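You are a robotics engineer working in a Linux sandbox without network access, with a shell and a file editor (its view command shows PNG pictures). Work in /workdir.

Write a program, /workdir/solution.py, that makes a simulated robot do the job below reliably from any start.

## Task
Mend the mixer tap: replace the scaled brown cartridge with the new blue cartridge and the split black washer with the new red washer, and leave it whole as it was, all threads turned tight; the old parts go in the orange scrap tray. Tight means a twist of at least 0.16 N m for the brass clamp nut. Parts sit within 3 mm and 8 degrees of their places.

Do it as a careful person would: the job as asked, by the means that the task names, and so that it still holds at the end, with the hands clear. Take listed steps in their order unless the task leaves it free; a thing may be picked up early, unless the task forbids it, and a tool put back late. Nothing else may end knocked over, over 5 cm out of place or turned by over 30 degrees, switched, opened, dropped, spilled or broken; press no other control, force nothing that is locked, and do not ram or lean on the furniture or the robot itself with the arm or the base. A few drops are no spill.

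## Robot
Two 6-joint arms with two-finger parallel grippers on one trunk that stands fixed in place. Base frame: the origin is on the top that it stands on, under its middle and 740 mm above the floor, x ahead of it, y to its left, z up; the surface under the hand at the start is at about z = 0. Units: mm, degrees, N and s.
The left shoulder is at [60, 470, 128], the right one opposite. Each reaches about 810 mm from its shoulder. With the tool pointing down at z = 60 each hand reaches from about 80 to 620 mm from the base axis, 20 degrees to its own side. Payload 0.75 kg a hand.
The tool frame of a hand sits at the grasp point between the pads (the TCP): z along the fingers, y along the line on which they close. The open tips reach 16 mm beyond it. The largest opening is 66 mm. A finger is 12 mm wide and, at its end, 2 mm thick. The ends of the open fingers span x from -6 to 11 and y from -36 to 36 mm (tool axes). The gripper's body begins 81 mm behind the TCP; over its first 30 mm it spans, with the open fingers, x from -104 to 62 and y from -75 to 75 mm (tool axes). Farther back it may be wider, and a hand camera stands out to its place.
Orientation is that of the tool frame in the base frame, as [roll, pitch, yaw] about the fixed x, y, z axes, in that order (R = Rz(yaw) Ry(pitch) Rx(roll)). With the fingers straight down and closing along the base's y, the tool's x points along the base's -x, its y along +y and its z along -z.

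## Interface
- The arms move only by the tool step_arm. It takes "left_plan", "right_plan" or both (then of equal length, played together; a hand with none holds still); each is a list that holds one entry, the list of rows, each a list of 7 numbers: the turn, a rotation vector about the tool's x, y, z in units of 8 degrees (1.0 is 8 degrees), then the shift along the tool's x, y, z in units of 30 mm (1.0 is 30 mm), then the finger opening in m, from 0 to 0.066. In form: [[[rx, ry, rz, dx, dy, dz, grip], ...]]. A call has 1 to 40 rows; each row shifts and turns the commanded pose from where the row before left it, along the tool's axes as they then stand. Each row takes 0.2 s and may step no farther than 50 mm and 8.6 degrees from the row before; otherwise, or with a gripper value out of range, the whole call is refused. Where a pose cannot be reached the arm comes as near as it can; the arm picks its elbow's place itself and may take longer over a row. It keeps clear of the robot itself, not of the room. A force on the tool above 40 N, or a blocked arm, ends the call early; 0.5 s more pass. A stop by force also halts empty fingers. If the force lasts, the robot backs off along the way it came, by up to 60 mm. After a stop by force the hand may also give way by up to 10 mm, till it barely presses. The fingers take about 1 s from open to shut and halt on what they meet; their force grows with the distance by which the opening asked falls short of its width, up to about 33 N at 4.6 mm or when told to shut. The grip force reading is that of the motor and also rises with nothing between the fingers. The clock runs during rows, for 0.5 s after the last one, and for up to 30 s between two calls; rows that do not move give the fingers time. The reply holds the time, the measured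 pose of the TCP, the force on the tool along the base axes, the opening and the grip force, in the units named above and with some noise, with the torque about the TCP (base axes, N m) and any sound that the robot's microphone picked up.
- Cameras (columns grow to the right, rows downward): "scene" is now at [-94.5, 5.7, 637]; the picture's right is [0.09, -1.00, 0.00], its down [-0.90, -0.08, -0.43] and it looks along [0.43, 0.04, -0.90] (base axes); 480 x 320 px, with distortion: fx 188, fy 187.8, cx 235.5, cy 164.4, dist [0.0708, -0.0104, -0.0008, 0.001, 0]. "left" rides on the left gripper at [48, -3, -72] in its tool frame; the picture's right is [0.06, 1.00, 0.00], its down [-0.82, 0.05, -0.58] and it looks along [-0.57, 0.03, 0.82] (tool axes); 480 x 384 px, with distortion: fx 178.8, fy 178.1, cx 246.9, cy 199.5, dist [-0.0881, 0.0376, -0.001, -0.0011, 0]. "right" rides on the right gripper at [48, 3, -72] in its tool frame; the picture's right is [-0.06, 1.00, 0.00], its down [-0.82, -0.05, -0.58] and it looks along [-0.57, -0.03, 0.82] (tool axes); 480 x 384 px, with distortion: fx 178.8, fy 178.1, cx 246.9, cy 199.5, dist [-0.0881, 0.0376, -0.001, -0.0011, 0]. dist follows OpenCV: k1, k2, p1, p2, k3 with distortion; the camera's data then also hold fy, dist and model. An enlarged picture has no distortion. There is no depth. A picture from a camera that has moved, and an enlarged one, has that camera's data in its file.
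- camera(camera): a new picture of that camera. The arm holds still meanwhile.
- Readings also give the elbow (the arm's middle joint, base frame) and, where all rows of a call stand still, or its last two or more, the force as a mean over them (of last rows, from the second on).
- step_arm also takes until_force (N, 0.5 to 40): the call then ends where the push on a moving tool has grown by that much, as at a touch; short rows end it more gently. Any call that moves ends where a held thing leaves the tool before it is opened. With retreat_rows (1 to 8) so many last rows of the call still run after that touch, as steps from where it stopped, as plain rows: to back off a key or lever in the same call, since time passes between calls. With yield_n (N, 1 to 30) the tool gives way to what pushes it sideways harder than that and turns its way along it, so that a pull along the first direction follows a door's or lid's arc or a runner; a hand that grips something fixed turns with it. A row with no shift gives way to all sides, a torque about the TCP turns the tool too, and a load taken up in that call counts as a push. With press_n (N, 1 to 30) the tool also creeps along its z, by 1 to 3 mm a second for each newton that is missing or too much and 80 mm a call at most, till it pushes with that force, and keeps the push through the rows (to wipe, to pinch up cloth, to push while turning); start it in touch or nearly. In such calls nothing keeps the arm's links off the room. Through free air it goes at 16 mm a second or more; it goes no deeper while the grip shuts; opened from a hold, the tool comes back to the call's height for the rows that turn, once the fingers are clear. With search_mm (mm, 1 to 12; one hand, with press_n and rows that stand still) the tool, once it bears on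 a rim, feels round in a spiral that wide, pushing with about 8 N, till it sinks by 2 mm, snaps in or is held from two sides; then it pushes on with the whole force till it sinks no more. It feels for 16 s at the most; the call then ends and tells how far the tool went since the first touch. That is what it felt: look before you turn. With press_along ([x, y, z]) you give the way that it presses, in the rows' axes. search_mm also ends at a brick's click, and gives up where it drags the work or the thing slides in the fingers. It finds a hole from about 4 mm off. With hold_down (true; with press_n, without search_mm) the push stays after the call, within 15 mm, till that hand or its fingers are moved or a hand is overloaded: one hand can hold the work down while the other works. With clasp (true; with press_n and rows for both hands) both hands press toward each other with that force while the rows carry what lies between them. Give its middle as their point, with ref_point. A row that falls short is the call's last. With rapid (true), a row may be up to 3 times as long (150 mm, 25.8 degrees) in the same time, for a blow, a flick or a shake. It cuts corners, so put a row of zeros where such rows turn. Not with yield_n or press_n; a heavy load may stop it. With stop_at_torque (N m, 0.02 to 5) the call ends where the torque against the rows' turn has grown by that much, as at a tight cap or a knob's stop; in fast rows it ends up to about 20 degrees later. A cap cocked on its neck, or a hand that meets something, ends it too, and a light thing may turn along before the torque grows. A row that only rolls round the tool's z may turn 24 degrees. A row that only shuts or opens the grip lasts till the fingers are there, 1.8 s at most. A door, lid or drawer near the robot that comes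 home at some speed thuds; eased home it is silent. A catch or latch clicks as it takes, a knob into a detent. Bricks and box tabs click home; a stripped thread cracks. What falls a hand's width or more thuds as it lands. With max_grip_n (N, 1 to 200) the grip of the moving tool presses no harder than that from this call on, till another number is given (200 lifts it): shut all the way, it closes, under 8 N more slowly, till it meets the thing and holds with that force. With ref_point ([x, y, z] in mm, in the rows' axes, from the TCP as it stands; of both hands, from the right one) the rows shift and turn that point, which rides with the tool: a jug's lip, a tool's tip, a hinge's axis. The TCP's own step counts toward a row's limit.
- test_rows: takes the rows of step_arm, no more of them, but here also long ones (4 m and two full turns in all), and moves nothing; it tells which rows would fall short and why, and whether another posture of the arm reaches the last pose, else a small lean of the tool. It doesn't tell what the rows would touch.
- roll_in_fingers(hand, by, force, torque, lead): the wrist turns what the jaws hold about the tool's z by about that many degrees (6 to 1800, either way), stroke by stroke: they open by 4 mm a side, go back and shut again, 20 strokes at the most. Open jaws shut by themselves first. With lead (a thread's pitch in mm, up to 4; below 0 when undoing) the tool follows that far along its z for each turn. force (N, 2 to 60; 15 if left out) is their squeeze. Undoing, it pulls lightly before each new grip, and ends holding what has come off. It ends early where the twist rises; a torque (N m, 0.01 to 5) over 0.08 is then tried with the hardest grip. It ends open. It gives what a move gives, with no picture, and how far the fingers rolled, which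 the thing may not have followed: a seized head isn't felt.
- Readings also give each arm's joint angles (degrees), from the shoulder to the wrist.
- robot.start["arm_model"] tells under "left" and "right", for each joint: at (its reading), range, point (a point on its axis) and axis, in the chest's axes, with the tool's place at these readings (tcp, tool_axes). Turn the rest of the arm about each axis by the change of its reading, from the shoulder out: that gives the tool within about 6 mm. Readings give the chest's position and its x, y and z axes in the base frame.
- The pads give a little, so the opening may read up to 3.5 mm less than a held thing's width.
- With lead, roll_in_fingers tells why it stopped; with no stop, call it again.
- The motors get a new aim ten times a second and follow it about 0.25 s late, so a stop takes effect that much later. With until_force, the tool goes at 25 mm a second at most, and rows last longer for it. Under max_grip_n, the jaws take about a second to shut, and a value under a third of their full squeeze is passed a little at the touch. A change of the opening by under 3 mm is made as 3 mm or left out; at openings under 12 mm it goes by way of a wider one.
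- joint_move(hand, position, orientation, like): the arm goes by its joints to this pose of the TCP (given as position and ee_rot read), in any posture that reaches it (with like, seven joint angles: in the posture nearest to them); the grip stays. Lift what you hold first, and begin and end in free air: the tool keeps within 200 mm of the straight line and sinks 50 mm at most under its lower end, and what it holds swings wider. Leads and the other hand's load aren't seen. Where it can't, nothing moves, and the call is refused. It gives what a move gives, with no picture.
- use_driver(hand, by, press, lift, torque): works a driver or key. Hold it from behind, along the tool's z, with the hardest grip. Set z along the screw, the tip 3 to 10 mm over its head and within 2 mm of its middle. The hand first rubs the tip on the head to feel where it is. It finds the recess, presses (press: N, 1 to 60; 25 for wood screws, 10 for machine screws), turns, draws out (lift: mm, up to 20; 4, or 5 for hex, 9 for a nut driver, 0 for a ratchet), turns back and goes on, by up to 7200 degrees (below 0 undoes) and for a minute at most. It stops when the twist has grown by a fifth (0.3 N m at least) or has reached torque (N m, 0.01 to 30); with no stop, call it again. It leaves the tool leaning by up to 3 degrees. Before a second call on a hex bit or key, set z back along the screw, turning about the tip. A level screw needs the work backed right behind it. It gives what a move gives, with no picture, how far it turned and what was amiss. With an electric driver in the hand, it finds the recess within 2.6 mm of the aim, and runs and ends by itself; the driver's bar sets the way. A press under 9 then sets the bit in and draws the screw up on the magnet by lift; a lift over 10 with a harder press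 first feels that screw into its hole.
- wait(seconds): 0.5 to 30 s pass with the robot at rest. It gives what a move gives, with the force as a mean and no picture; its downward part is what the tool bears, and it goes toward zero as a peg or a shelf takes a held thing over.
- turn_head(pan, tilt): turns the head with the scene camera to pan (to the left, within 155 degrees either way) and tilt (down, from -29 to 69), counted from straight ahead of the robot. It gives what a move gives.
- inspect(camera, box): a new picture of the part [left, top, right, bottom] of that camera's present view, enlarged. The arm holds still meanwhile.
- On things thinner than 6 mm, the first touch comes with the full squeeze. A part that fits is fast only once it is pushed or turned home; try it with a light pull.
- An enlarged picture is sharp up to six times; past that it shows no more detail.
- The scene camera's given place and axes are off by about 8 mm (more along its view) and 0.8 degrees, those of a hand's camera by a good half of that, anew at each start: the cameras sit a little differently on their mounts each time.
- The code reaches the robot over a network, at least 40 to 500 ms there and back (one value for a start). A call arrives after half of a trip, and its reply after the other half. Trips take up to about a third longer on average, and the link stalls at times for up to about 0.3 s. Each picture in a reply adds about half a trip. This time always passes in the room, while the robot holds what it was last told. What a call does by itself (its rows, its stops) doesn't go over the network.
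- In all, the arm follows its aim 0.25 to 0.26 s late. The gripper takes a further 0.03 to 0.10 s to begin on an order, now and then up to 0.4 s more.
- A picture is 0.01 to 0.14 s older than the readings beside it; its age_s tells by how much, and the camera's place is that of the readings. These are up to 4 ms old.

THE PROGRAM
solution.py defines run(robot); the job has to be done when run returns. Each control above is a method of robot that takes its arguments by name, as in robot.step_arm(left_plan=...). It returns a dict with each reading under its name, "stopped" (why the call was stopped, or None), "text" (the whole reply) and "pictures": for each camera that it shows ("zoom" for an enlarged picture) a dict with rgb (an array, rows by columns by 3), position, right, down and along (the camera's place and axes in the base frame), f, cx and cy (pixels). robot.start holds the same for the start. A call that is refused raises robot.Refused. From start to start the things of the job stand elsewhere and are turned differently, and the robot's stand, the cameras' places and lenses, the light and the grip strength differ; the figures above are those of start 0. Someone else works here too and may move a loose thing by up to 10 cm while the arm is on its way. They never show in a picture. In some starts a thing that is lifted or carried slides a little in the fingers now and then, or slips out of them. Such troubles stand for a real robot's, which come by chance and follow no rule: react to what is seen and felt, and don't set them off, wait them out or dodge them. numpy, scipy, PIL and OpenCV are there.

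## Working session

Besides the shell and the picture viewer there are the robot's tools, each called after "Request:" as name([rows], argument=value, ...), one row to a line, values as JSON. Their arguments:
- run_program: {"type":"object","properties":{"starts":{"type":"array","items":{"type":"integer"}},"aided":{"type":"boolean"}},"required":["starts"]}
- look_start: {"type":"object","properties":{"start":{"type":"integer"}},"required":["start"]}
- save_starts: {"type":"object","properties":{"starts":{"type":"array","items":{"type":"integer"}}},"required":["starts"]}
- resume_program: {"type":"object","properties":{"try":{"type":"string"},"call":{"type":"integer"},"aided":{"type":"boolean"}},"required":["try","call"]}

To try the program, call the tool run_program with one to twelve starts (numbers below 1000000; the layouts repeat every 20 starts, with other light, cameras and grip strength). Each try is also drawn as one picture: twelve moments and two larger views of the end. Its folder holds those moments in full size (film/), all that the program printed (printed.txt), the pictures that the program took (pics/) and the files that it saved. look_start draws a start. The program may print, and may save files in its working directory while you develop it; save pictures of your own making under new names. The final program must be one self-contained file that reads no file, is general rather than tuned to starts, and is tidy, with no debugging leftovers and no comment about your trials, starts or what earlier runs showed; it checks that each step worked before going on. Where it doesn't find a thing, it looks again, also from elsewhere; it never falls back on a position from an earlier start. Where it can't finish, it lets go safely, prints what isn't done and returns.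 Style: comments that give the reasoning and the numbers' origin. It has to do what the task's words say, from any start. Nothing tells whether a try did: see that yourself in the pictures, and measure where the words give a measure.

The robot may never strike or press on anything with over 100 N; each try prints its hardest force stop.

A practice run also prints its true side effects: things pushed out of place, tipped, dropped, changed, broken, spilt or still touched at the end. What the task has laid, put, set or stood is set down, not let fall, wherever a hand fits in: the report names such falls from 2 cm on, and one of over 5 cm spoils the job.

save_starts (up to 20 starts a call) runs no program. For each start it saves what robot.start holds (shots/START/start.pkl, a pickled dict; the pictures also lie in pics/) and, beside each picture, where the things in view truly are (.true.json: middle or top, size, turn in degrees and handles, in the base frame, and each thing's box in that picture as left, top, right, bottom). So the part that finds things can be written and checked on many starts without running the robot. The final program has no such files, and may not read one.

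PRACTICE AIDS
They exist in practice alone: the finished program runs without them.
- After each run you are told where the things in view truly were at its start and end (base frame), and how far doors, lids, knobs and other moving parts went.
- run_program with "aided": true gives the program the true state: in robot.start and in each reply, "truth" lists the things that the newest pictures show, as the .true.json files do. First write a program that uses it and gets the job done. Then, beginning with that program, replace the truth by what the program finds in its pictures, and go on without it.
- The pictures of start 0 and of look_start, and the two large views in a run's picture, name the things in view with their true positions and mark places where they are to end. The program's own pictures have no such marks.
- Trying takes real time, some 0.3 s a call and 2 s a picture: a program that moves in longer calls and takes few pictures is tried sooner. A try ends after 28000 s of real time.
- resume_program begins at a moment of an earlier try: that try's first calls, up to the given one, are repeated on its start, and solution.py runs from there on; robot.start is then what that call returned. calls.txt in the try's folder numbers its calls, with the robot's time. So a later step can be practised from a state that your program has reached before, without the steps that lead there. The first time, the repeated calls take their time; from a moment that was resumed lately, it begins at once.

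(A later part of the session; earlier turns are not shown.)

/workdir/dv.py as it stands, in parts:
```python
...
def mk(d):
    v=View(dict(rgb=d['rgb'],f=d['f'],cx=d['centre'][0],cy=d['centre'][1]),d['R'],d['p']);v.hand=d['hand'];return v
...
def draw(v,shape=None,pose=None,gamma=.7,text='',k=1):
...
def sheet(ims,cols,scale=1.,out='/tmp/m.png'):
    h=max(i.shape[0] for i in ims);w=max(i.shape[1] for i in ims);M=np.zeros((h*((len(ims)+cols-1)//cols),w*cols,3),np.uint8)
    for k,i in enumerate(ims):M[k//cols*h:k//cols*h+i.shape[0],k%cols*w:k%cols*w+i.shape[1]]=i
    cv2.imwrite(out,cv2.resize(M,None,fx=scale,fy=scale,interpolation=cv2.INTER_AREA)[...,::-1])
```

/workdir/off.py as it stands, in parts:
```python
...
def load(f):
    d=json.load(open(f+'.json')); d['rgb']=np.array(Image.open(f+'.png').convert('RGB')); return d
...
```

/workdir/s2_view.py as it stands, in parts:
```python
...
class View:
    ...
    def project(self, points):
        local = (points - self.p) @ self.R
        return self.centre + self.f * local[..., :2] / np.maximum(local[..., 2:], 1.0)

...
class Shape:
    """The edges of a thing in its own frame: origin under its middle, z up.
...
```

View /tmp/m.png

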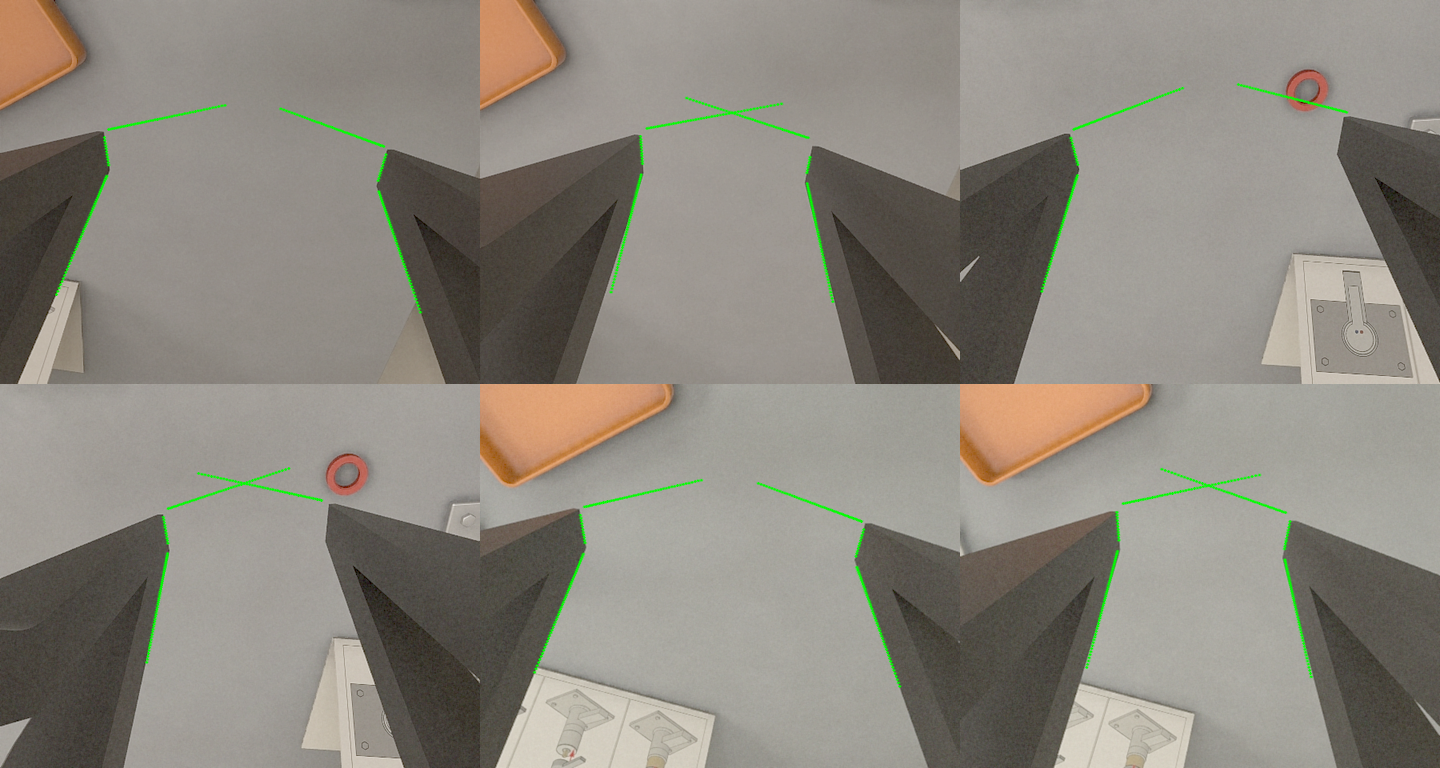

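```bash
cd /workdir && ls && cat s1_arm.py
```

```text
a2.py
b1.py
body.py
devlog.py
dv.py
lib1.py
mont.py
off.py
old
pics
pre.py
runs
s1_arm.py
s2_view.py
shots
sl.sh
solution.py
start0
import cv2
import numpy as np
from scipy.ndimage import map_coordinates
from scipy.optimize import least_squares
from scipy.spatial.transform import Rotation

# Lengths are in mm, angles in degrees, forces in N and torques in N m throughout.
UP = np.array([0.0, 0.0, 1.0])
FINGERS_DOWN = np.diag([-1.0, 1.0, -1.0])
TIP = 16.0                                    # the fingertips reach this far beyond the TCP
WIDE = 66.0                                   # largest opening


class Trouble(Exception):
    """A step did not work."""


class Lost(Trouble):
    """What the hand held is no longer in it."""


def turn(vector):
    return Rotation.from_rotvec(vector, degrees=True).as_matrix()


def angles(matrix):
    return Rotation.from_matrix(matrix).as_rotvec(degrees=True)


def spin(yaw):
    return turn(UP * yaw)


def upright(yaw):
    """Tool axes with the fingers straight down, turned by yaw about the vertical."""
    return spin(yaw) @ FINGERS_DOWN


def heading(matrix):
    return np.degrees(np.arctan2(matrix[1, 0] - matrix[0, 1], matrix[0, 0] + matrix[1, 1]))


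def wrap(angle):
    return (angle + 180.0) % 360.0 - 180.0


def at_height(point, z):
    return np.array([point[0], point[1], z], float)


# ---------------------------------------------------------------------------------------------
# The arms
# ---------------------------------------------------------------------------------------------

class Arm:
    """One arm, steered in joint space so that its friction and softness can be allowed for.

    Places are kept as the motors read them, which is repeatable to about 0.5 mm. The axes of the
    hand are corrected by `skew` (offsets of the three wrist joints) and the camera's place on the
    hand by `mount`; both are measured with the hand camera before the work begins.
    """

    JOINTS = [0, 1, 3, 4, 5, 6]               # the readings list a seventh joint that never moves
    PLAY = np.array([0.2, 0.78, 0.28, 0.17, 0.22, 0.25])   # by which friction makes a joint trail
    STIFFNESS = np.array([43.0, 265.0, 227.0, 10.0, 37.0, 10.0])   # of the joints, N m per radian
    NEAR_ENOUGH = np.array([0.03, 0.03, 0.04, 0.1, 0.1, 0.15])     # about 0.3 mm at the fingertips
    HAND = 200.0                              # from the wrist to the TCP
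    STRETCH = 597.0                           # shoulder to wrist; the arm is straight at 606
    ROLL_LIMIT = 168.0                        # the last joint ends at 175

    def __init__(self, robot, side):
        self.robot, self.side = robot, side
        start = robot.start
        model, chest = start["arm_model"][side], np.array(start["chest position"])
        self.model_q = np.array(model["at"])[self.JOINTS]
        self.points = np.array(model["point"])[self.JOINTS] + chest
        self.axes = np.array(model["axis"])[self.JOINTS]
        self.axes /= np.linalg.norm(self.axes, axis=1)[:, None]
        self.model_p = np.array(model["tcp"]) + chest
        self.model_R = Rotation.from_matrix(np.array(model["tool_axes"]).T).as_matrix()
        self.shoulder = self.points[1]
        self.skew, self.mount = np.zeros(6), np.zeros(3)
        self.read(start)
        self.aim = self.q.copy()              # the joint command, as far as it can be known
        self.grip = WIDE
        self.holding = None
        self.lens = start["pictures"][side]
        self.lens_R = self.read_R.T @ camera_axes(self.lens)
        self.lens_p = self.read_R.T @ (np.array(self.lens["position"]) - self.p)

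    def chain(self, q):
        """TCP, tool axes and Jacobian (per degree) at the joint readings q."""
        R, shift, axes, points = np.eye(3), np.zeros(3), [], []
        for step, axis, point in zip(turn(self.axes * (q - self.model_q)[:, None]),
                                     self.axes, self.points):
            axes.append(R @ axis)
            points.append(R @ point + shift)
            shift = shift + R @ (point - step @ point)
            R = R @ step
        p, axes = R @ self.model_p + shift, np.array(axes)
        return p, R @ self.model_R, np.r_[np.radians(np.cross(axes, p - np.array(points))).T, axes.T]

    def joints_for(self, p, R, q, skew):
        for _ in range(40):
            here, _, jacobian = self.chain(q)
            error = np.r_[p - here, angles(R @ self.chain(q + skew)[1].T)]
            if np.abs(error).max() < 0.005:
                break
            step = np.linalg.solve(jacobian, error)
            q = q + step * min(1.0, 15.0 / np.abs(step).max())
        return np.r_[q[:5], wrap(q[5])]

    def note_pose(self, p, read_R, rough_q):
        self.p, self.read_R = p, read_R
        self.q = self.joints_for(p, read_R, rough_q, 0.0)
        self.R = self.chain(self.q + self.skew)[1]
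        self.yaw = heading(self.R @ FINGERS_DOWN)

    def read(self, reply):
        side = self.side
        self.note_pose(np.array(reply[side + "_position"], float),
                       Rotation.from_euler("xyz", reply[side + "_ee_rot"], degrees=True).as_matrix(),
                       np.array(reply[side + "_joint angles"], float)[self.JOINTS])
        self.force = np.array(reply[side + "_force"], float)
        self.twist = reply[side + "_moment"][2]
        self.opening = reply[side + "_opening"]
        self.stopped, self.text = reply["stopped"], reply["text"]

    def overreach(self, p, R=FINGERS_DOWN):
        """By how much the wrist would have to lie too far from the shoulder (below 0: in reach)."""
        axis = (self.read_R @ self.R.T @ R)[:, 2]
        return np.linalg.norm(p - self.HAND * axis - self.shoulder) - self.STRETCH

    def in_reach(self, p, R):
        """R, leant away from the shoulder by as little as it takes to reach p."""
        across = np.cross(p - self.shoulder, UP)
        step = turn(0.25 * across / np.linalg.norm(across))
        for _ in range(160):
            if self.overreach(p, R) <= 0:
                return R
            R = step @ R
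        raise Trouble("a place is out of the %s arm's reach" % self.side)

    def roll_at(self, p, yaw):
        """Reading of the last joint with the fingers down over p, turned by yaw."""
        bearing = np.degrees(np.arctan2(p[1] - self.shoulder[1], p[0] - self.shoulder[0]))
        return wrap((bearing - yaw) * self.axes[0][2] - self.skew[5])

    def send(self, rows, **options):
        """Plays rows; a stop leaves the command where the arm has got to."""
        while rows:
            self.read(self.robot.step_arm(**{self.side + "_plan": [rows[:40]]}, **options))
            rows = rows[40:]
            if self.stopped:
                self.aim = self.q.copy()
                break
        if self.holding and self.opening < self.holding.least_width:
            self.holding = None
            raise Lost("it left the fingers")

    def rows_to(self, q, pace):
        """Rows along the straight line from the present command to the joint command q."""
        (p, R, _), (end, end_R, _) = self.chain(self.aim), self.chain(q)
        swing = max(np.linalg.norm(angles(R.T @ end_R)), abs(q[5] - self.aim[5]))
        count = int(max(np.linalg.norm(end - p) / pace, swing / 7.5)) + 1
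        rows = []
        for k in range(1, count + 1):
            next_R = self.chain(self.aim + (q - self.aim) * k / count)[1]
            rows.append([*(angles(R.T @ next_R) / 8), *(R.T @ (end - p) / count / 30),
                         self.grip / 1000])
            R = next_R
        return [[float(value) for value in row] for row in rows]

    def still(self, count):
        return [[0.0] * 6 + [self.grip / 1000]] * count

    def move(self, p, yaw=None, pace=30.0, push=None, dare=0.85, **options):
        """One straight move, pace mm a row. yaw is a heading or a full set of tool axes.

        Each joint that has to turn is commanded further by its play. With push (the hand touches
        something) it is also commanded further by what that downward force bends it, so that the
        hand presses straight and does not tip.
        """
        p = np.array(p, float)
        yaw = self.yaw if yaw is None else yaw
        R = self.in_reach(p, upright(yaw) if np.ndim(yaw) == 0 else yaw)
        before = self.q
        seed = np.r_[before[:5], before[5] + wrap(self.yaw - heading(R @ FINGERS_DOWN))
                     * self.axes[0][2]]
        goal = self.joints_for(p, R, seed, self.skew)
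        jacobian = self.chain(goal)[2]
        lag = np.clip(self.aim - before, -self.PLAY, self.PLAY)
        rate = np.linalg.solve(jacobian, np.r_[p - self.p, angles(R @ self.R.T)])
        rate[5] = goal[5] - before[5]
        way = np.sign(rate)
        needed = np.maximum(np.abs(goal - before), np.abs(rate)) > self.NEAR_ENOUGH
        aim = np.where(needed, goal + way * np.maximum(way * lag, dare * self.PLAY), before + lag)
        if push:
            aim = aim - np.degrees(np.degrees(jacobian[2]) / 1000 * push / self.STIFFNESS)
        rows = self.rows_to(aim, pace) + self.still(0 if push is None else 1)
        self.aim = aim
        self.send(rows, **options)
        if push is None and not self.stopped:
            # In free air whatever exceeds the play is sag, so the believed command drops it.
            gone = self.q - before
            sliding = (np.abs(gone) > 0.4 * self.PLAY) & (gone * way > 0)
            self.aim = self.q + np.where(sliding, way * self.PLAY,
                                         np.clip(aim - self.q, -self.PLAY, self.PLAY))

    def settle(self, p, yaw=None, within=0.6, pace=30.0):
        """Moves until the hand is that near p sideways; the height may be off 2.5 times as much."""
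        yaw = self.yaw if yaw is None else yaw
        R = self.in_reach(p, upright(yaw) if np.ndim(yaw) == 0 else yaw)
        for attempt in range(10):
            off = np.abs((self.p - p) * [1, 1, 0.4]).max()
            if off < within and np.abs(angles(R @ self.R.T)).max() < 0.3 + within / 3:
                return
            self.move(p, R, pace, dare=0.85 if attempt == 0 else 0.55)

    def fingers(self, opening, force=None):
        self.grip = opening
        self.send(self.still(2), **({} if force is None else {"max_grip_n": force}))

    def look(self, points=None):
        """An enlarged picture of these points, or the camera's whole view."""
        R, p = self.lens_R, self.lens_p + self.mount
        box = frame(self.lens, self.R @ R, self.p + self.R @ p, points)
        picture = self.robot.inspect(camera=self.side, box=box)["pictures"]["zoom"]
        read_R = camera_axes(picture) @ R.T   # the picture tells where the hand is by now
        self.note_pose(np.array(picture["position"]) - read_R @ self.lens_p, read_R, self.q)
        return View(picture, self.R @ R, self.p + self.R @ p, self)
```

```bash
cd /workdir && cat s2_view.py && cat dv.py && cat b1.py && cat body.py && cat devlog.py
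```

```text
# ---------------------------------------------------------------------------------------------
# Seeing: outlines of known shapes are fitted to the edges in a picture
# ---------------------------------------------------------------------------------------------

def camera_axes(picture):
    axes = np.array([picture["right"], picture["down"], picture["along"]], float).T
    return Rotation.from_matrix(axes).as_matrix()


def frame(lens, R, p, points):
    """The box of a camera's view that holds the points, in that view's proportions."""
    height, width = lens["rgb"].shape[:2]
    if points is None:
        return [0, 0, width, height]
    local = (np.asarray(points, float) - p) @ R
    flat = local[:, :2] / np.maximum(local[:, 2:], 10.0)
    r2 = np.minimum((flat ** 2).sum(1, keepdims=True), 2.0)
    flat = flat * (1 + lens["dist"][0] * r2 + lens["dist"][1] * r2 ** 2)
    size = np.array([width, height], float)
    pixels = np.clip(flat * lens["f"] + [lens["cx"], lens["cy"]], 0, size)
    part = size * np.clip((np.ptp(pixels, axis=0) / size).max(), 1 / 6, 1)   # sharp up to 6 times
    corner = np.clip((pixels.min(0) + pixels.max(0) - part) / 2, 0, size - part)
    return [int(value) for value in np.r_[corner, corner + part]]


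def block(centre, half, low, high):
    return np.array([[centre[0] + x, centre[1] + y, z]
                     for x in (-half, half) for y in (-half, half) for z in (low, high)])


# Weights of red, green and blue that make a colour stand out from grey.
TINTS = {"red": (1.0, -1.0, 0.0), "blue": (-1.0, 0.0, 1.0), "brass": (0.5, 0.5, -1.0),
         "orange": (1.0, 0.0, -1.0)}


class View:
    """An enlarged picture (these have no distortion) with its camera's axes R and place p."""

    def __init__(self, picture, R, p, arm=None):
        self.rgb = picture["rgb"].astype(np.float32)
        self.f, self.centre = picture["f"], np.array([picture["cx"], picture["cy"]])
        self.R, self.p = R, p
        self.size = np.array(self.rgb.shape[1::-1])
        self.hand = None if arm is None else (arm.p, arm.R, arm.opening, arm.q)
        self.layers = {}

    def project(self, points):
        local = (points - self.p) @ self.R
        return self.centre + self.f * local[..., :2] / np.maximum(local[..., 2:], 1.0)

    def rays(self, pixels):
        flat = (np.atleast_2d(pixels) - self.centre) / self.f
        return np.c_[flat, np.ones(len(flat))] @ self.R.T

    def on_level(self, pixels, z):
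        rays = self.rays(pixels)
        return self.p + rays * ((z - self.p[2]) / rays[:, 2:])

    def scale(self, point):
        """Pixels per mm at a point."""
        return self.f / max((point - self.p) @ self.R[:, 2], 10.0)

    def layer(self, tint, blur=1.0):
        """How much of a tint each pixel has, whatever the light; grey is 0.

        "light", "dark" and "any" (an edge of either sense) go by the logarithm of the brightness.
        """
        if (tint, blur) not in self.layers:
            rgb = cv2.GaussianBlur(self.rgb, (0, 0), 0.8)
            if tint in TINTS:
                # Most of any picture is grey table or steel, which gives the colour of the light.
                cast = np.median((rgb / (rgb.mean(2, keepdims=True) + 1)).reshape(-1, 3)[::7], 0)
                rgb = rgb / np.clip(cast, 0.8, 1.2)
                value = rgb @ np.float32(TINTS[tint]) / (rgb.mean(2) * 2 + 25)
            else:
                value = np.log(rgb.mean(2) + 15) * (-0.6 if tint == "dark" else 0.6)
            self.layers[tint, blur] = cv2.GaussianBlur(value.astype(np.float32), (0, 0), blur)
        return self.layers[tint, blur]

    def sample(self, layer, pixels):
        return map_coordinates(layer, [pixels[..., 1], pixels[..., 0]], order=1, mode="nearest")

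    def shows(self, points):
        """Which points lie in the picture and not behind a finger."""
        pixels = self.project(points)
        seen = ((pixels > 3) & (pixels < self.size - 4)).all(1)
        if self.hand is not None:
            p, R, opening, _ = self.hand
            along = np.linspace(0, 1, 60)[:, None, None]
            x, y, z = np.moveaxis((points + along * (self.p - points) - p) @ R, -1, 0)
            back, out = TIP + 2 - z, np.abs(y) - opening / 2
            # A finger is a wedge that widens backwards from its tip.
            seen &= ~((back > 0) & (np.abs(x - PAD_X) < 7 + 0.4 * back)
                      & (out > 0.8) & (out < 5 + 0.6 * back)).any(0)
        return seen

    def blobs(self, tint, level, least):
        """(middle, area, pixels) of each patch of a tint that has at least so many pixels."""
        count, labels, stats, middles = cv2.connectedComponentsWithStats(
            (self.layer(tint, 0.5) > level).astype(np.uint8))
        return [(middles[k], stats[k, 4], np.argwhere(labels == k)[:, ::-1])
                for k in range(1, count) if stats[k, 4] >= least]


class Shape:
    """The edges of a thing in its own frame: origin under its middle, z up.

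    tubes: (radius, low, high, tint, marked), a radius below 0 for a bore. The rims and flanks
        that bound the tint are used; marked adds the crease at the top as an edge of either sense.
    lines: (from, to, outward, tint).   discs: (middle, radius, tint), flat and facing up.
    solids: (bore radius, radius, low, high), whatever may hide an edge.
    """

    def __init__(self, tubes=(), lines=(), discs=(), solids=(), spacing=1.2):
        self.tubes, self.lines, self.discs, self.solids = tubes, lines, discs, solids
        self.spacing = spacing

    def around(self, radius):
        turns = np.linspace(0, 2 * np.pi, max(24, int(6.3 * abs(radius) / self.spacing)), False)
        return np.c_[np.cos(turns), np.sin(turns), 0 * turns]

    def outline(self, eye):
        """Points, tangents, outward directions and tints of the edges that are seen from eye."""
        found = []

        def add(points, tangents, outward, tint):
            found.append((points, np.broadcast_to(tangents, points.shape),
                          np.broadcast_to(outward, points.shape), np.full(len(points), tint, "U6")))

        def line(a, b, outward, tint):
            a, b = np.array(a, float), np.array(b, float)
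            count = max(3, int(np.linalg.norm(b - a) / self.spacing))
            add(a + ((np.arange(count) + 0.5) / count)[:, None] * (b - a), b - a, outward, tint)

        for radius, low, high, tint, marked in self.tubes:
            ring = self.around(radius)
            wall, along = ring * np.sign(radius), np.cross(UP, ring)
            rim = ring * abs(radius)
            facing = ((eye - rim) * wall).sum(1) > 0
            add(rim[~facing] + UP * high, along[~facing], wall[~facing], tint)
            if marked:
                add(rim[facing] + UP * high, along[facing], wall[facing], "any")
            if high > low:
                add(rim[facing] + UP * low, along[facing], wall[facing], tint)
            distance = np.hypot(eye[0], eye[1])
            if radius > 0 and high - low > 4 and distance > radius:
                for sense in (-1, 1):
                    out = spin(sense * np.degrees(np.arccos(radius / distance))) @ at_height(
                        eye / distance, 0)
                    line(out * radius + UP * low, out * radius + UP * high, out, tint)
        for a, b, outward, tint in self.lines:
            line(a, b, np.array(outward, float), tint)
        for middle, radius, tint in self.discs:
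            ring = self.around(radius)
            add(np.array(middle) + ring * radius, np.cross(UP, ring), ring, tint)
        points, tangents, outward, tints = (np.concatenate(part) for part in zip(*found))
        sight = (eye - points) / np.linalg.norm(eye - points, axis=1)[:, None]
        path = points + np.arange(1.0, 200.0, 1.0)[:, None, None] * sight
        across, height = np.hypot(path[..., 0], path[..., 1]), path[..., 2]
        seen = np.ones(len(points), bool)
        for bore, radius, low, high in self.solids:
            seen &= ~((across >= bore + 0.3 * (bore > 0)) & (across < radius - 0.3)
                      & (height > low + 0.3) & (height < high - 0.3)).any(0)
        return points[seen], tangents[seen], outward[seen], tints[seen]


class Pose:
    """Where a thing is. match is the share of its outline that was found there."""

    def __init__(self, p, R=None, match=0.0):
        self.p, self.R, self.match = np.array(p, float), np.eye(3) if R is None else R, match

    def __call__(self, points):
        return self.p + np.asarray(points, float) @ self.R.T

    @property
    def yaw(self):
        return heading(self.R)

    @property
    def tilt(self):
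        return np.degrees(np.arccos(np.clip(self.R[2, 2], -1, 1)))


def visible_edges(view, shape, pose):
    """A shape's edge points (in its own frame), with pixels, outward normals and tints."""
    points, tangents, outward, tints = shape.outline((view.p - pose.p) @ pose.R)
    pixels = view.project(pose(points))
    along = view.project(pose(points + 0.01 * tangents)) - pixels
    normals = along[:, ::-1] * [1, -1] / (np.linalg.norm(along, axis=1)[:, None] + 1e-12)
    normals *= np.sign(((view.project(pose(points + 0.01 * outward)) - pixels) * normals).sum(1))[:, None]
    seen = view.shows(pose(points))
    return points[seen], pixels[seen], normals[seen], tints[seen]


def contrast(view, pixels, normals, tints, blur, gap):
    """How much the tint falls outwards across each edge point; pixels is (..., points, 2)."""
    result = np.zeros(pixels.shape[:-1], np.float32)
    for tint in set(tints):
        own, layer = tints == tint, view.layer(tint, blur)
        here, step = pixels[..., own, :], normals[own] * gap
        fall = view.sample(layer, here - step) - view.sample(layer, here + step)
        result[..., own] = np.abs(fall) if tint == "any" else fall
    return result


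def search(view, shape, pose, reach, heights=(0,), yaws=(0,)):
    """The pose within reach of this one, sideways, at which the outline stands out best."""
    scale = view.scale(pose.p)
    step = max(reach / 22, 1.2 / scale)
    grid = np.arange(-reach, reach + step / 2, step)
    shifts = np.array([[x, y, z] for x in grid for y in grid for z in heights
                       if np.hypot(x, y) <= reach + step / 2])
    blur = round(max(1.0, 0.6 * step * scale), 1)
    best = (-np.inf, pose)
    for yaw in yaws:
        turned = Pose(pose.p, spin(yaw) @ pose.R)
        points, _, normals, tints = visible_edges(view, shape, turned)
        if len(points) < 10:
            continue
        some = slice(None, None, len(points) // 110 + 1)
        pixels = view.project(turned(points[some]) + shifts[:, None])
        fall = contrast(view, pixels, normals[some], tints[some], blur, blur)
        score = (np.sign(fall) * np.sqrt(np.minimum(np.abs(fall), 0.12))).mean(1)
        if score.max() > best[0]:
            best = (score.max(), Pose(pose.p + shifts[score.argmax()], turned.R))
    return best[1]


def fit(view, shape, pose, shift, tilt, yaw=0.01, axes=np.eye(3), reaches=(2.5, 1.2, 0.6, 0.5)):
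    """Draws the outline onto the nearest edges, looking less far (mm) each round.

    shift, tilt and yaw say how far pose is expected to be off, along and about the given axes.
    """
    spread = np.r_[np.broadcast_to(shift, 3), np.broadcast_to(tilt, 2), yaw]
    scale = view.scale(pose.p + pose.R[:, 2] * max([0] + [tube[2] for tube in shape.tubes]) / 2)

    def moved(change):
        return Pose(pose.p + axes @ (change * spread)[:3], turn(axes @ (change * spread)[3:]) @ pose.R)

    change, match = np.zeros(6), 0.0
    for reach in reaches:
        points, pixels, normals, tints = visible_edges(view, shape, moved(change))
        span = max(reach * scale, 2.0)
        steps = np.arange(-span - 0.5, span + 0.75, 0.5)
        fall = contrast(view, pixels + steps[:, None, None] * normals, normals, tints, 0.6, 1.2)
        peak = np.clip((fall * (1 - 0.4 * (steps[:, None] / span) ** 2)).argmax(0), 1, len(steps) - 2)
        before, top, after = (fall[peak + k, np.arange(len(points))] for k in (-1, 0, 1))
        offset = steps[peak] + np.clip(0.25 * (before - after)
                                       / np.minimum(before - 2 * top + after, -1e-6), -1, 1)
        clear = (top > 0.02) & (np.abs(offset) < span)
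        if clear.sum() < 10:
            return Pose(pose.p, pose.R)
        edge, weight = (pixels + offset[:, None] * normals)[clear], np.minimum(top[clear] / 0.08, 1)
        soft = max(0.7, span / 4)

        def misfit(trial):
            return ((view.project(moved(trial)(points[clear])) - edge) * normals[clear]).sum(1)

        def cost(trial):
            off = misfit(trial)
            return np.r_[np.sign(off) * soft * np.sqrt(weight * np.log1p((off / soft) ** 2)), 2 * trial]

        change = least_squares(cost, change, method="lm", xtol=1e-4, ftol=1e-4).x
        match = (np.abs(misfit(change)) < max(1.0, 0.3 * scale)).sum() / len(points)
    result = moved(change)
    result.match = match
    return result


# offline helpers on top of the solution's sources
import glob,pickle,json,sys,os
exec(open('/workdir/s1_arm.py').read())
PAD_X=4.5
exec(open('/workdir/s2_view.py').read())
if os.path.exists('/workdir/s3_parts.py'):exec(open('/workdir/s3_parts.py').read())
np.set_printoptions(precision=2,suppress=True,linewidth=220,floatmode='fixed')
def mk(d):
    v=View(dict(rgb=d['rgb'],f=d['f'],cx=d['centre'][0],cy=d['centre'][1]),d['R'],d['p']);v.hand=d['hand'];return v
def scene(p): return View(p,camera_axes(p),np.array(p['position'],float))
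def draw(v,shape=None,pose=None,gamma=.7,text='',k=1):
    im=np.uint8(np.clip((v.rgb/255)**gamma*255,0,255))
    if k!=1:im=cv2.resize(im,None,fx=k,fy=k,interpolation=cv2.INTER_CUBIC)
    im=np.ascontiguousarray(im)
    if shape is not None:
        for s,p in zip(*((shape,pose) if isinstance(shape,list) else ([shape],[pose]))):
            _,px,n,t=visible_edges(v,s,p)
            for u,tt in zip(px,t):cv2.circle(im,tuple(np.round(((u+.5)*k-.5)*8).astype(int)),6,(255,255,0) if tt=='any' else (0,255,0),-1,cv2.LINE_AA,3)
    if text:cv2.putText(im,text,(3,16),0,.55,(0,255,255),1,cv2.LINE_AA)
    return im
def sheet(ims,cols,scale=1.,out='/tmp/m.png'):
    h=max(i.shape[0] for i in ims);w=max(i.shape[1] for i in ims);M=np.zeros((h*((len(ims)+cols-1)//cols),w*cols,3),np.uint8)
    for k,i in enumerate(ims):M[k//cols*h:k//cols*h+i.shape[0],k%cols*w:k%cols*w+i.shape[1]]=i
    cv2.imwrite(out,cv2.resize(M,None,fx=scale,fy=scale,interpolation=cv2.INTER_AREA)[...,::-1])
from dv import *
def fshape(op,m):
    L=[]
    for s in(-1,1):
        h=op/2+m[0]
        L+=[((m[1]-1,s*h,16),(m[2]+1,s*h,16),(0,-s,0),'dark'),
            ((m[2]-m[3]*2,s*h,14),(m[2]-m[3]*36,s*h,-20),(-1,-s,0),'dark'),
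            ((m[1]+m[4]*2,s*(h+m[6]+m[5]*2),14),(m[1]+m[4]*20,s*(h+m[6]+m[5]*20),-4),(1,0,0),'dark')]
    return Shape(lines=L,spacing=.7)
V=[]
for f in sorted(glob.glob('runs/023*/d.pkl')):
    d=pickle.load(open(f,'rb'))
    for s in('left','right'):V.append([mk(d[s+'f'][k]['v']) for k in(0,1)])
m=np.array([0,10,0,.35,.3,.35,1.5])
for it in range(3):
    O=[];ims=[]
    for i,vs in enumerate(V):
        for v in vs:
            p,R,op,q=v.hand;sh=fshape(op,m);P=search(v,sh,Pose(p,R),8,heights=(-4,0,4));P=fit(v,sh,P,5,.5,.5)
            pts,px,n,t=visible_edges(v,sh,P);st=np.arange(-8,8.1,.25);c=contrast(v,px+st[:,None,None]*n,n,t,.6,1.2);e=px+st[c.argmax(0)][:,None]*n;ok=c.max(0)>.05
            allp=sh.outline(np.array([48,0,-72.]))[0];idx=[np.abs(allp-a).sum(1).argmin() for a in pts]
            # parametrise by (line, fraction)
            li=[];fr=[]
            for a in pts:
                best=min((np.linalg.norm(np.cross(a-l[0],np.subtract(l[1],l[0])))/np.linalg.norm(np.subtract(l[1],l[0])),k) for k,l in enumerate(sh.lines))[1];l=sh.lines[best];li.append(best);fr.append(np.linalg.norm(a-l[0])/np.linalg.norm(np.subtract(l[1],l[0])))
            O.append((i,v,np.array(li)[ok],np.array(fr)[ok],e[ok],n[ok],(P.p-p)@R,P.match))
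            if i<3:ims.append(draw(v,sh,P,.5))
    def res(x):
        out=[]
        for i,v,li,fr,e,n,*_ in O:
            p,R,op,q=v.hand;L=fshape(op,x[:7]).lines;A=np.array([l[0] for l in L])[li];B=np.array([l[1] for l in L])[li];g=x[7+6*i:][:6]
            out.append(((v.project(p+((A+fr[:,None]*(B-A))@turn(g[3:]).T+g[:3])@R.T)-e)*n).sum(1))
        return np.r_[np.concatenate(out),x[7:]*np.tile([.4]*3+[3]*3,len(V))]
    o=least_squares(res,np.r_[m,np.concatenate([np.r_[O[2*i][6],0,0,0] for i in range(len(V))])],loss='soft_l1',f_scale=.5,max_nfev=8);m=o.x[:7]
    print(m,np.median(np.abs(o.fun)),np.mean([b[7] for b in O]))
G=o.x[7:].reshape(-1,6);print(G.mean(0),G.std(0));print(np.array([O[2*i][6]-O[2*i+1][6] for i in range(len(V))]).std(0),np.array([O[2*i][6]-O[2*i+1][6] for i in range(len(V))]).mean(0),min(b[7] for b in O))
sheet(ims,3)
def run(robot):
    out={'start':robot.start}
    A={s:Arm(robot,s) for s in('left','right')}
    for s,y in(('left',340),('right',-340)):
        a=A[s];a.move([190,y,max(a.p[2],300)],0,40);a.settle(np.array([190,y,250.]),0,3)
    robot.turn_head(pan=0,tilt=60)
    r=robot.camera(camera='scene');lens=r['pictures']['scene'];out['scene']=lens;out['truth']=T={t['name']:t for t in r['truth']}
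    sR,sp=camera_axes(lens),np.array(lens['position'])
    def sz(pts): return robot.inspect(camera='scene',box=frame(lens,sR,sp,pts))['pictures']['zoom']
    out['wide']=sz([[20,-420,0],[20,400,0],[620,-420,0],[620,400,0]])
    tap=np.array(T['chrome shroud']['centre'],float);tap[2]=0
    out['tap']=sz(block(tap,80,0,160))
    out['mid']=sz([[130,-160,0],[130,110,0],[380,-160,156],[380,110,156]])
    def keep(a,v): return dict(v=v.__dict__,read_R=a.read_R)
    for s,a in A.items():
        out[s+'f']=[]
        for op in(66,40,0):
            a.fingers(op);v=a.look([a.p+a.R@[x,y,z] for x in(-8,8) for y in(-44,44) for z in(-10,22)]);out[s+'f'].append(keep(a,v))
        a.fingers(66)
    a=A['left'] if tap[1]>20 else A['right'];out['main']=a.side;out['dots']=[]
    u=a.shoulder-tap;u[2]=0;u/=np.linalg.norm(u);w=np.cross(UP,u)
    for d,z in((50*u,250),(40*u+35*w,215),(40*u-35*w,215),(10*u,188)):
        a.settle(at_height(tap+d,z),0,3);v=a.look(block(tap,45,140,160));out['dots'].append(keep(a,v))
    v=a.look(block(tap,80,0,10));out['plate']=keep(a,v)
    pickle.dump(out,open('d.pkl','wb'))
import pickle,time
np.set_printoptions(precision=1,suppress=True,linewidth=250,floatmode='fixed')
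LOG=open('log.txt','w')
def log(*a): print(*a,file=LOG,flush=True)
```

```bash
cd /workdir && ls runs | head -80
```

```text
002_start1
003_start0
004_start0
005_start0
006_start0
006_start13
006_start2
007_start0
008_start0
009_start0
010_start0
011_start0
012_start0
012_start20
013_start0
014_start0
015_start0
016_start0
017_start0
018_start0
019_start0
020_start0
021_start0
022_start100
022_start104
023_start101
023_start104
023_start105
023_start107
023_start108
023_start112
023_start114
023_start116
023_start118
023_start119
```

View /workdir/start0/pics/000_scene.png

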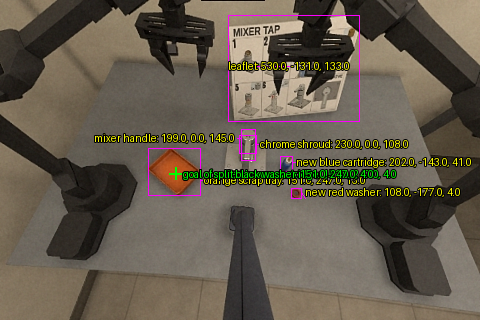

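```bash
cd /workdir && cat > /tmp/v1.py <<'E'
import sys; sys.path.insert(0,'/workdir')
from dv import *
ims=[]
for f in sorted(glob.glob('runs/023*/d.pkl'))[:2]:
    d=pickle.load(open(f,'rb'))
    for k in range(3):
        v=mk(d['rightf'][k]['v']);ims.append(draw(v,gamma=.5));print(v.size,v.f)
sheet(ims,3)
print(json.dumps(d['truth'],indent=0)[:3000].replace('\n',' '))
E
python3 /tmp/v1.py
```

```text
[480 384] 389.6
[480 384] 389.6
[480 384] 389.6
[480 384] 389.8
[480 384] 389.8
[480 384] 389.8
{ "new blue cartridge": { "name": "new blue cartridge", "centre": [ 245.0, -234.0, 41.0 ], "size": [ 30.0, 33.0, 82.0 ], "yaw": 122.0, "tilt": 0, "foot_top_z": [ 0.0, 82.0 ] }, "new red washer": { "name": "new red washer", "centre": [ 323.0, -104.0, 4.0 ], "size": [ 31.0, 31.0, 8.0 ], "yaw": -51.0, "tilt": 0, "foot_top_z": [ 0.0, 8.0 ] }, "chrome shroud": { "name": "chrome shroud", "centre": [ 330.0, 50.0, 108.0 ], "size": [ 51.0, 51.0, 44.0 ], "yaw": -90.0, "tilt": 0, "foot_top_z": [ 86.0, 131.0 ] }, "mixer handle": { "name": "mixer handle", "centre": [ 300.0, 50.0, 145.0 ], "size": [ 44.0, 105.0, 21.0 ], "yaw": -90.0, "tilt": 0, "foot_top_z": [ 135.0, 156.0 ] }, "scrap tray": { "name": "scrap tray", "top": [ 180.0, 213.0, 4.0 ], "size": [ 144.0, 104.0 ], "yaw": -63.0 }, "orange scrap tray": { "name": "orange scrap tray", "centre": [ 180.0, 213.0, 13.0 ], "size": [ 150.0, 110.0, 25.0 ], "yaw": -63.0, "tilt": 0, "foot_top_z": [ 0.0, 25.0 ] } }
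```

View /tmp/m.png

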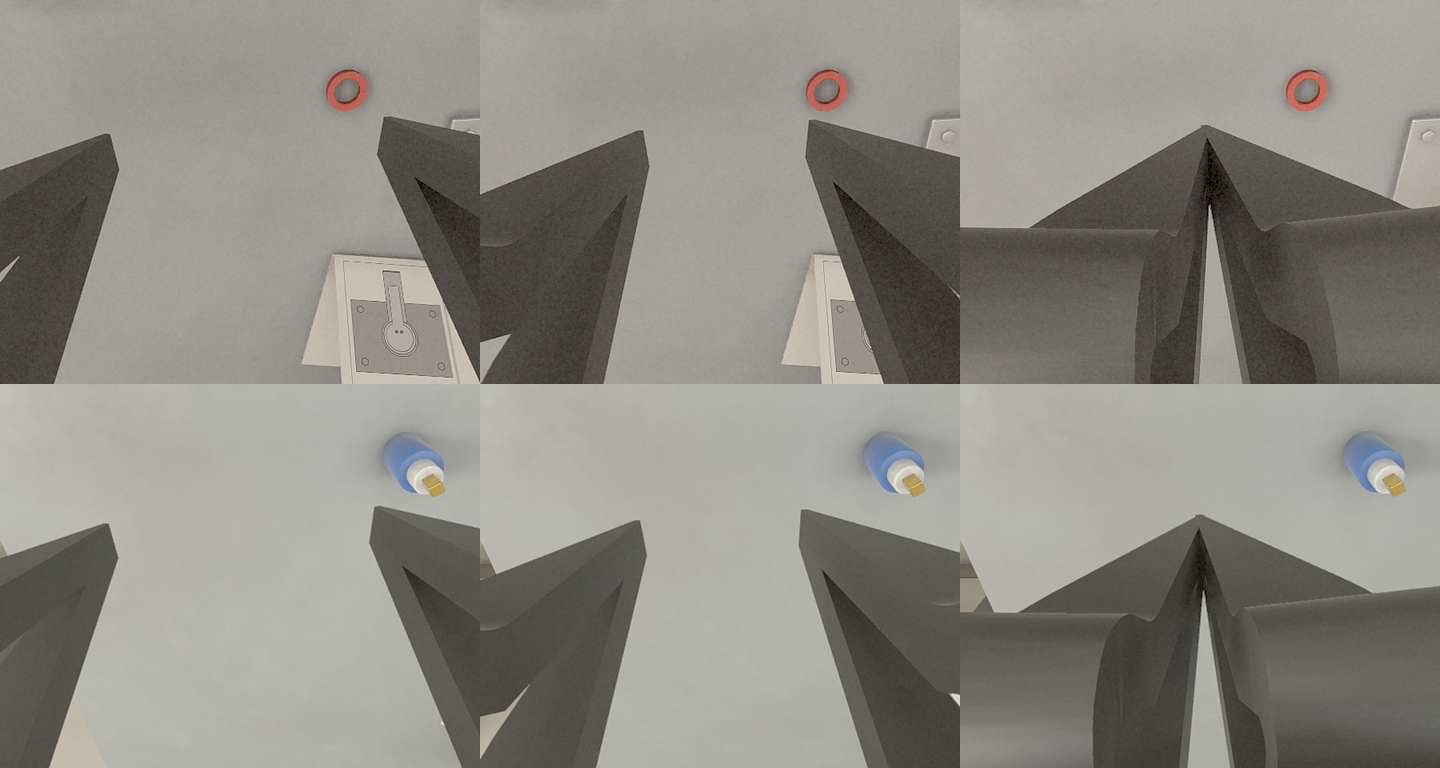

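```bash
cd /workdir && cat > b1.py <<'E'
from dv import *
def fshape(op,m):
    L=[]
    for s in(-1,1):
        h=op/2+m[0]
        L+=[((m[1]-1,s*h,16),(m[2]+1,s*h,16),(0,-s,0),'dark'),
            ((m[2]-m[3]*2,s*h,14),(m[2]-m[3]*36,s*h,-20),(-1,-s,0),'dark'),
            ((m[1]+m[4]*2,s*(h+m[6]+m[5]*2),14),(m[1]+m[4]*22,s*(h+m[6]+m[5]*22),-6),(1,0,0),'dark')]
    return Shape(lines=L,spacing=.7)
V=[]
for f in sorted(glob.glob('runs/023*/d.pkl')):
    d=pickle.load(open(f,'rb'))
    for s in('left','right'):
        vs=[mk(d[s+'f'][k]['v']) for k in(0,1)]
        for v in vs:v.h=v.hand;v.hand=None
        V.append(vs)
# hand-picked pixels, start 101 right
v0,v1=V[1]
def tri(a,b,s):
    # a point fixed on finger s seen at two openings
    def res(x):return np.r_[[v.project(v.h[0]+v.h[1]@(x+[0,s*v.h[2]/2,0]))-u for v,u in((v0,a),(v1,b))]].ravel()
    o=least_squares(res,[0,0,16.]);return o.x,o.fun
for a,b,s in[((108,134),(641-480,131),-1),((119,168),(649-480,165),-1),((386,117),(810-480,120),1),((378,153),(806-480,157),1)]:print(tri(a,b,s))
p,R,op,q=v0.h
for m4 in(.2,.3,.4,.5):
  for m5 in(.1,.3,.5):
    print(m4,m5,[ (lambda a,b:np.degrees(np.arctan2(b[1]-a[1],abs(b[0]-a[0]))).round(1))(*v0.project(p+np.array([[10,s*35,16],[10+20*m4,s*(35+20*m5),-4]])@R.T)) for s in(-1,1)])
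print(np.degrees(np.arctan2(36,108)),np.degrees(np.arctan2(19,94)))
E
python3 b1.py
```

```text
(array([10.22,  2.42, 17.02]), array([-0.00, -0.00,  0.00,  0.00]))
(array([ 0.68,  2.85, 17.31]), array([-0.01, -0.16,  0.01,  0.16]))
(array([11.10,  2.51, 15.78]), array([-0.00, -0.08,  0.00,  0.08]))
(array([ 0.97,  2.59, 16.99]), array([ 0.03,  0.61, -0.03, -0.61]))
0.2 0.1 [np.float64(28.5), np.float64(23.6)]
0.2 0.3 [np.float64(21.6), np.float64(15.8)]
0.2 0.5 [np.float64(17.6), np.float64(11.5)]
0.3 0.1 [np.float64(17.8), np.float64(12.3)]
0.3 0.3 [np.float64(13.7), np.float64(7.7)]
0.3 0.5 [np.float64(11.4), np.float64(5.2)]
0.4 0.1 [np.float64(7.0), np.float64(0.8)]
0.4 0.3 [np.float64(5.9), np.float64(-0.4)]
0.4 0.5 [np.float64(5.4), np.float64(-1.0)]
0.5 0.1 [np.float64(-3.2), np.float64(-10.0)]
0.5 0.3 [np.float64(-1.5), np.float64(-8.1)]
0.5 0.5 [np.float64(-0.5), np.float64(-7.0)]
18.43494882292201 11.427101593945137
```

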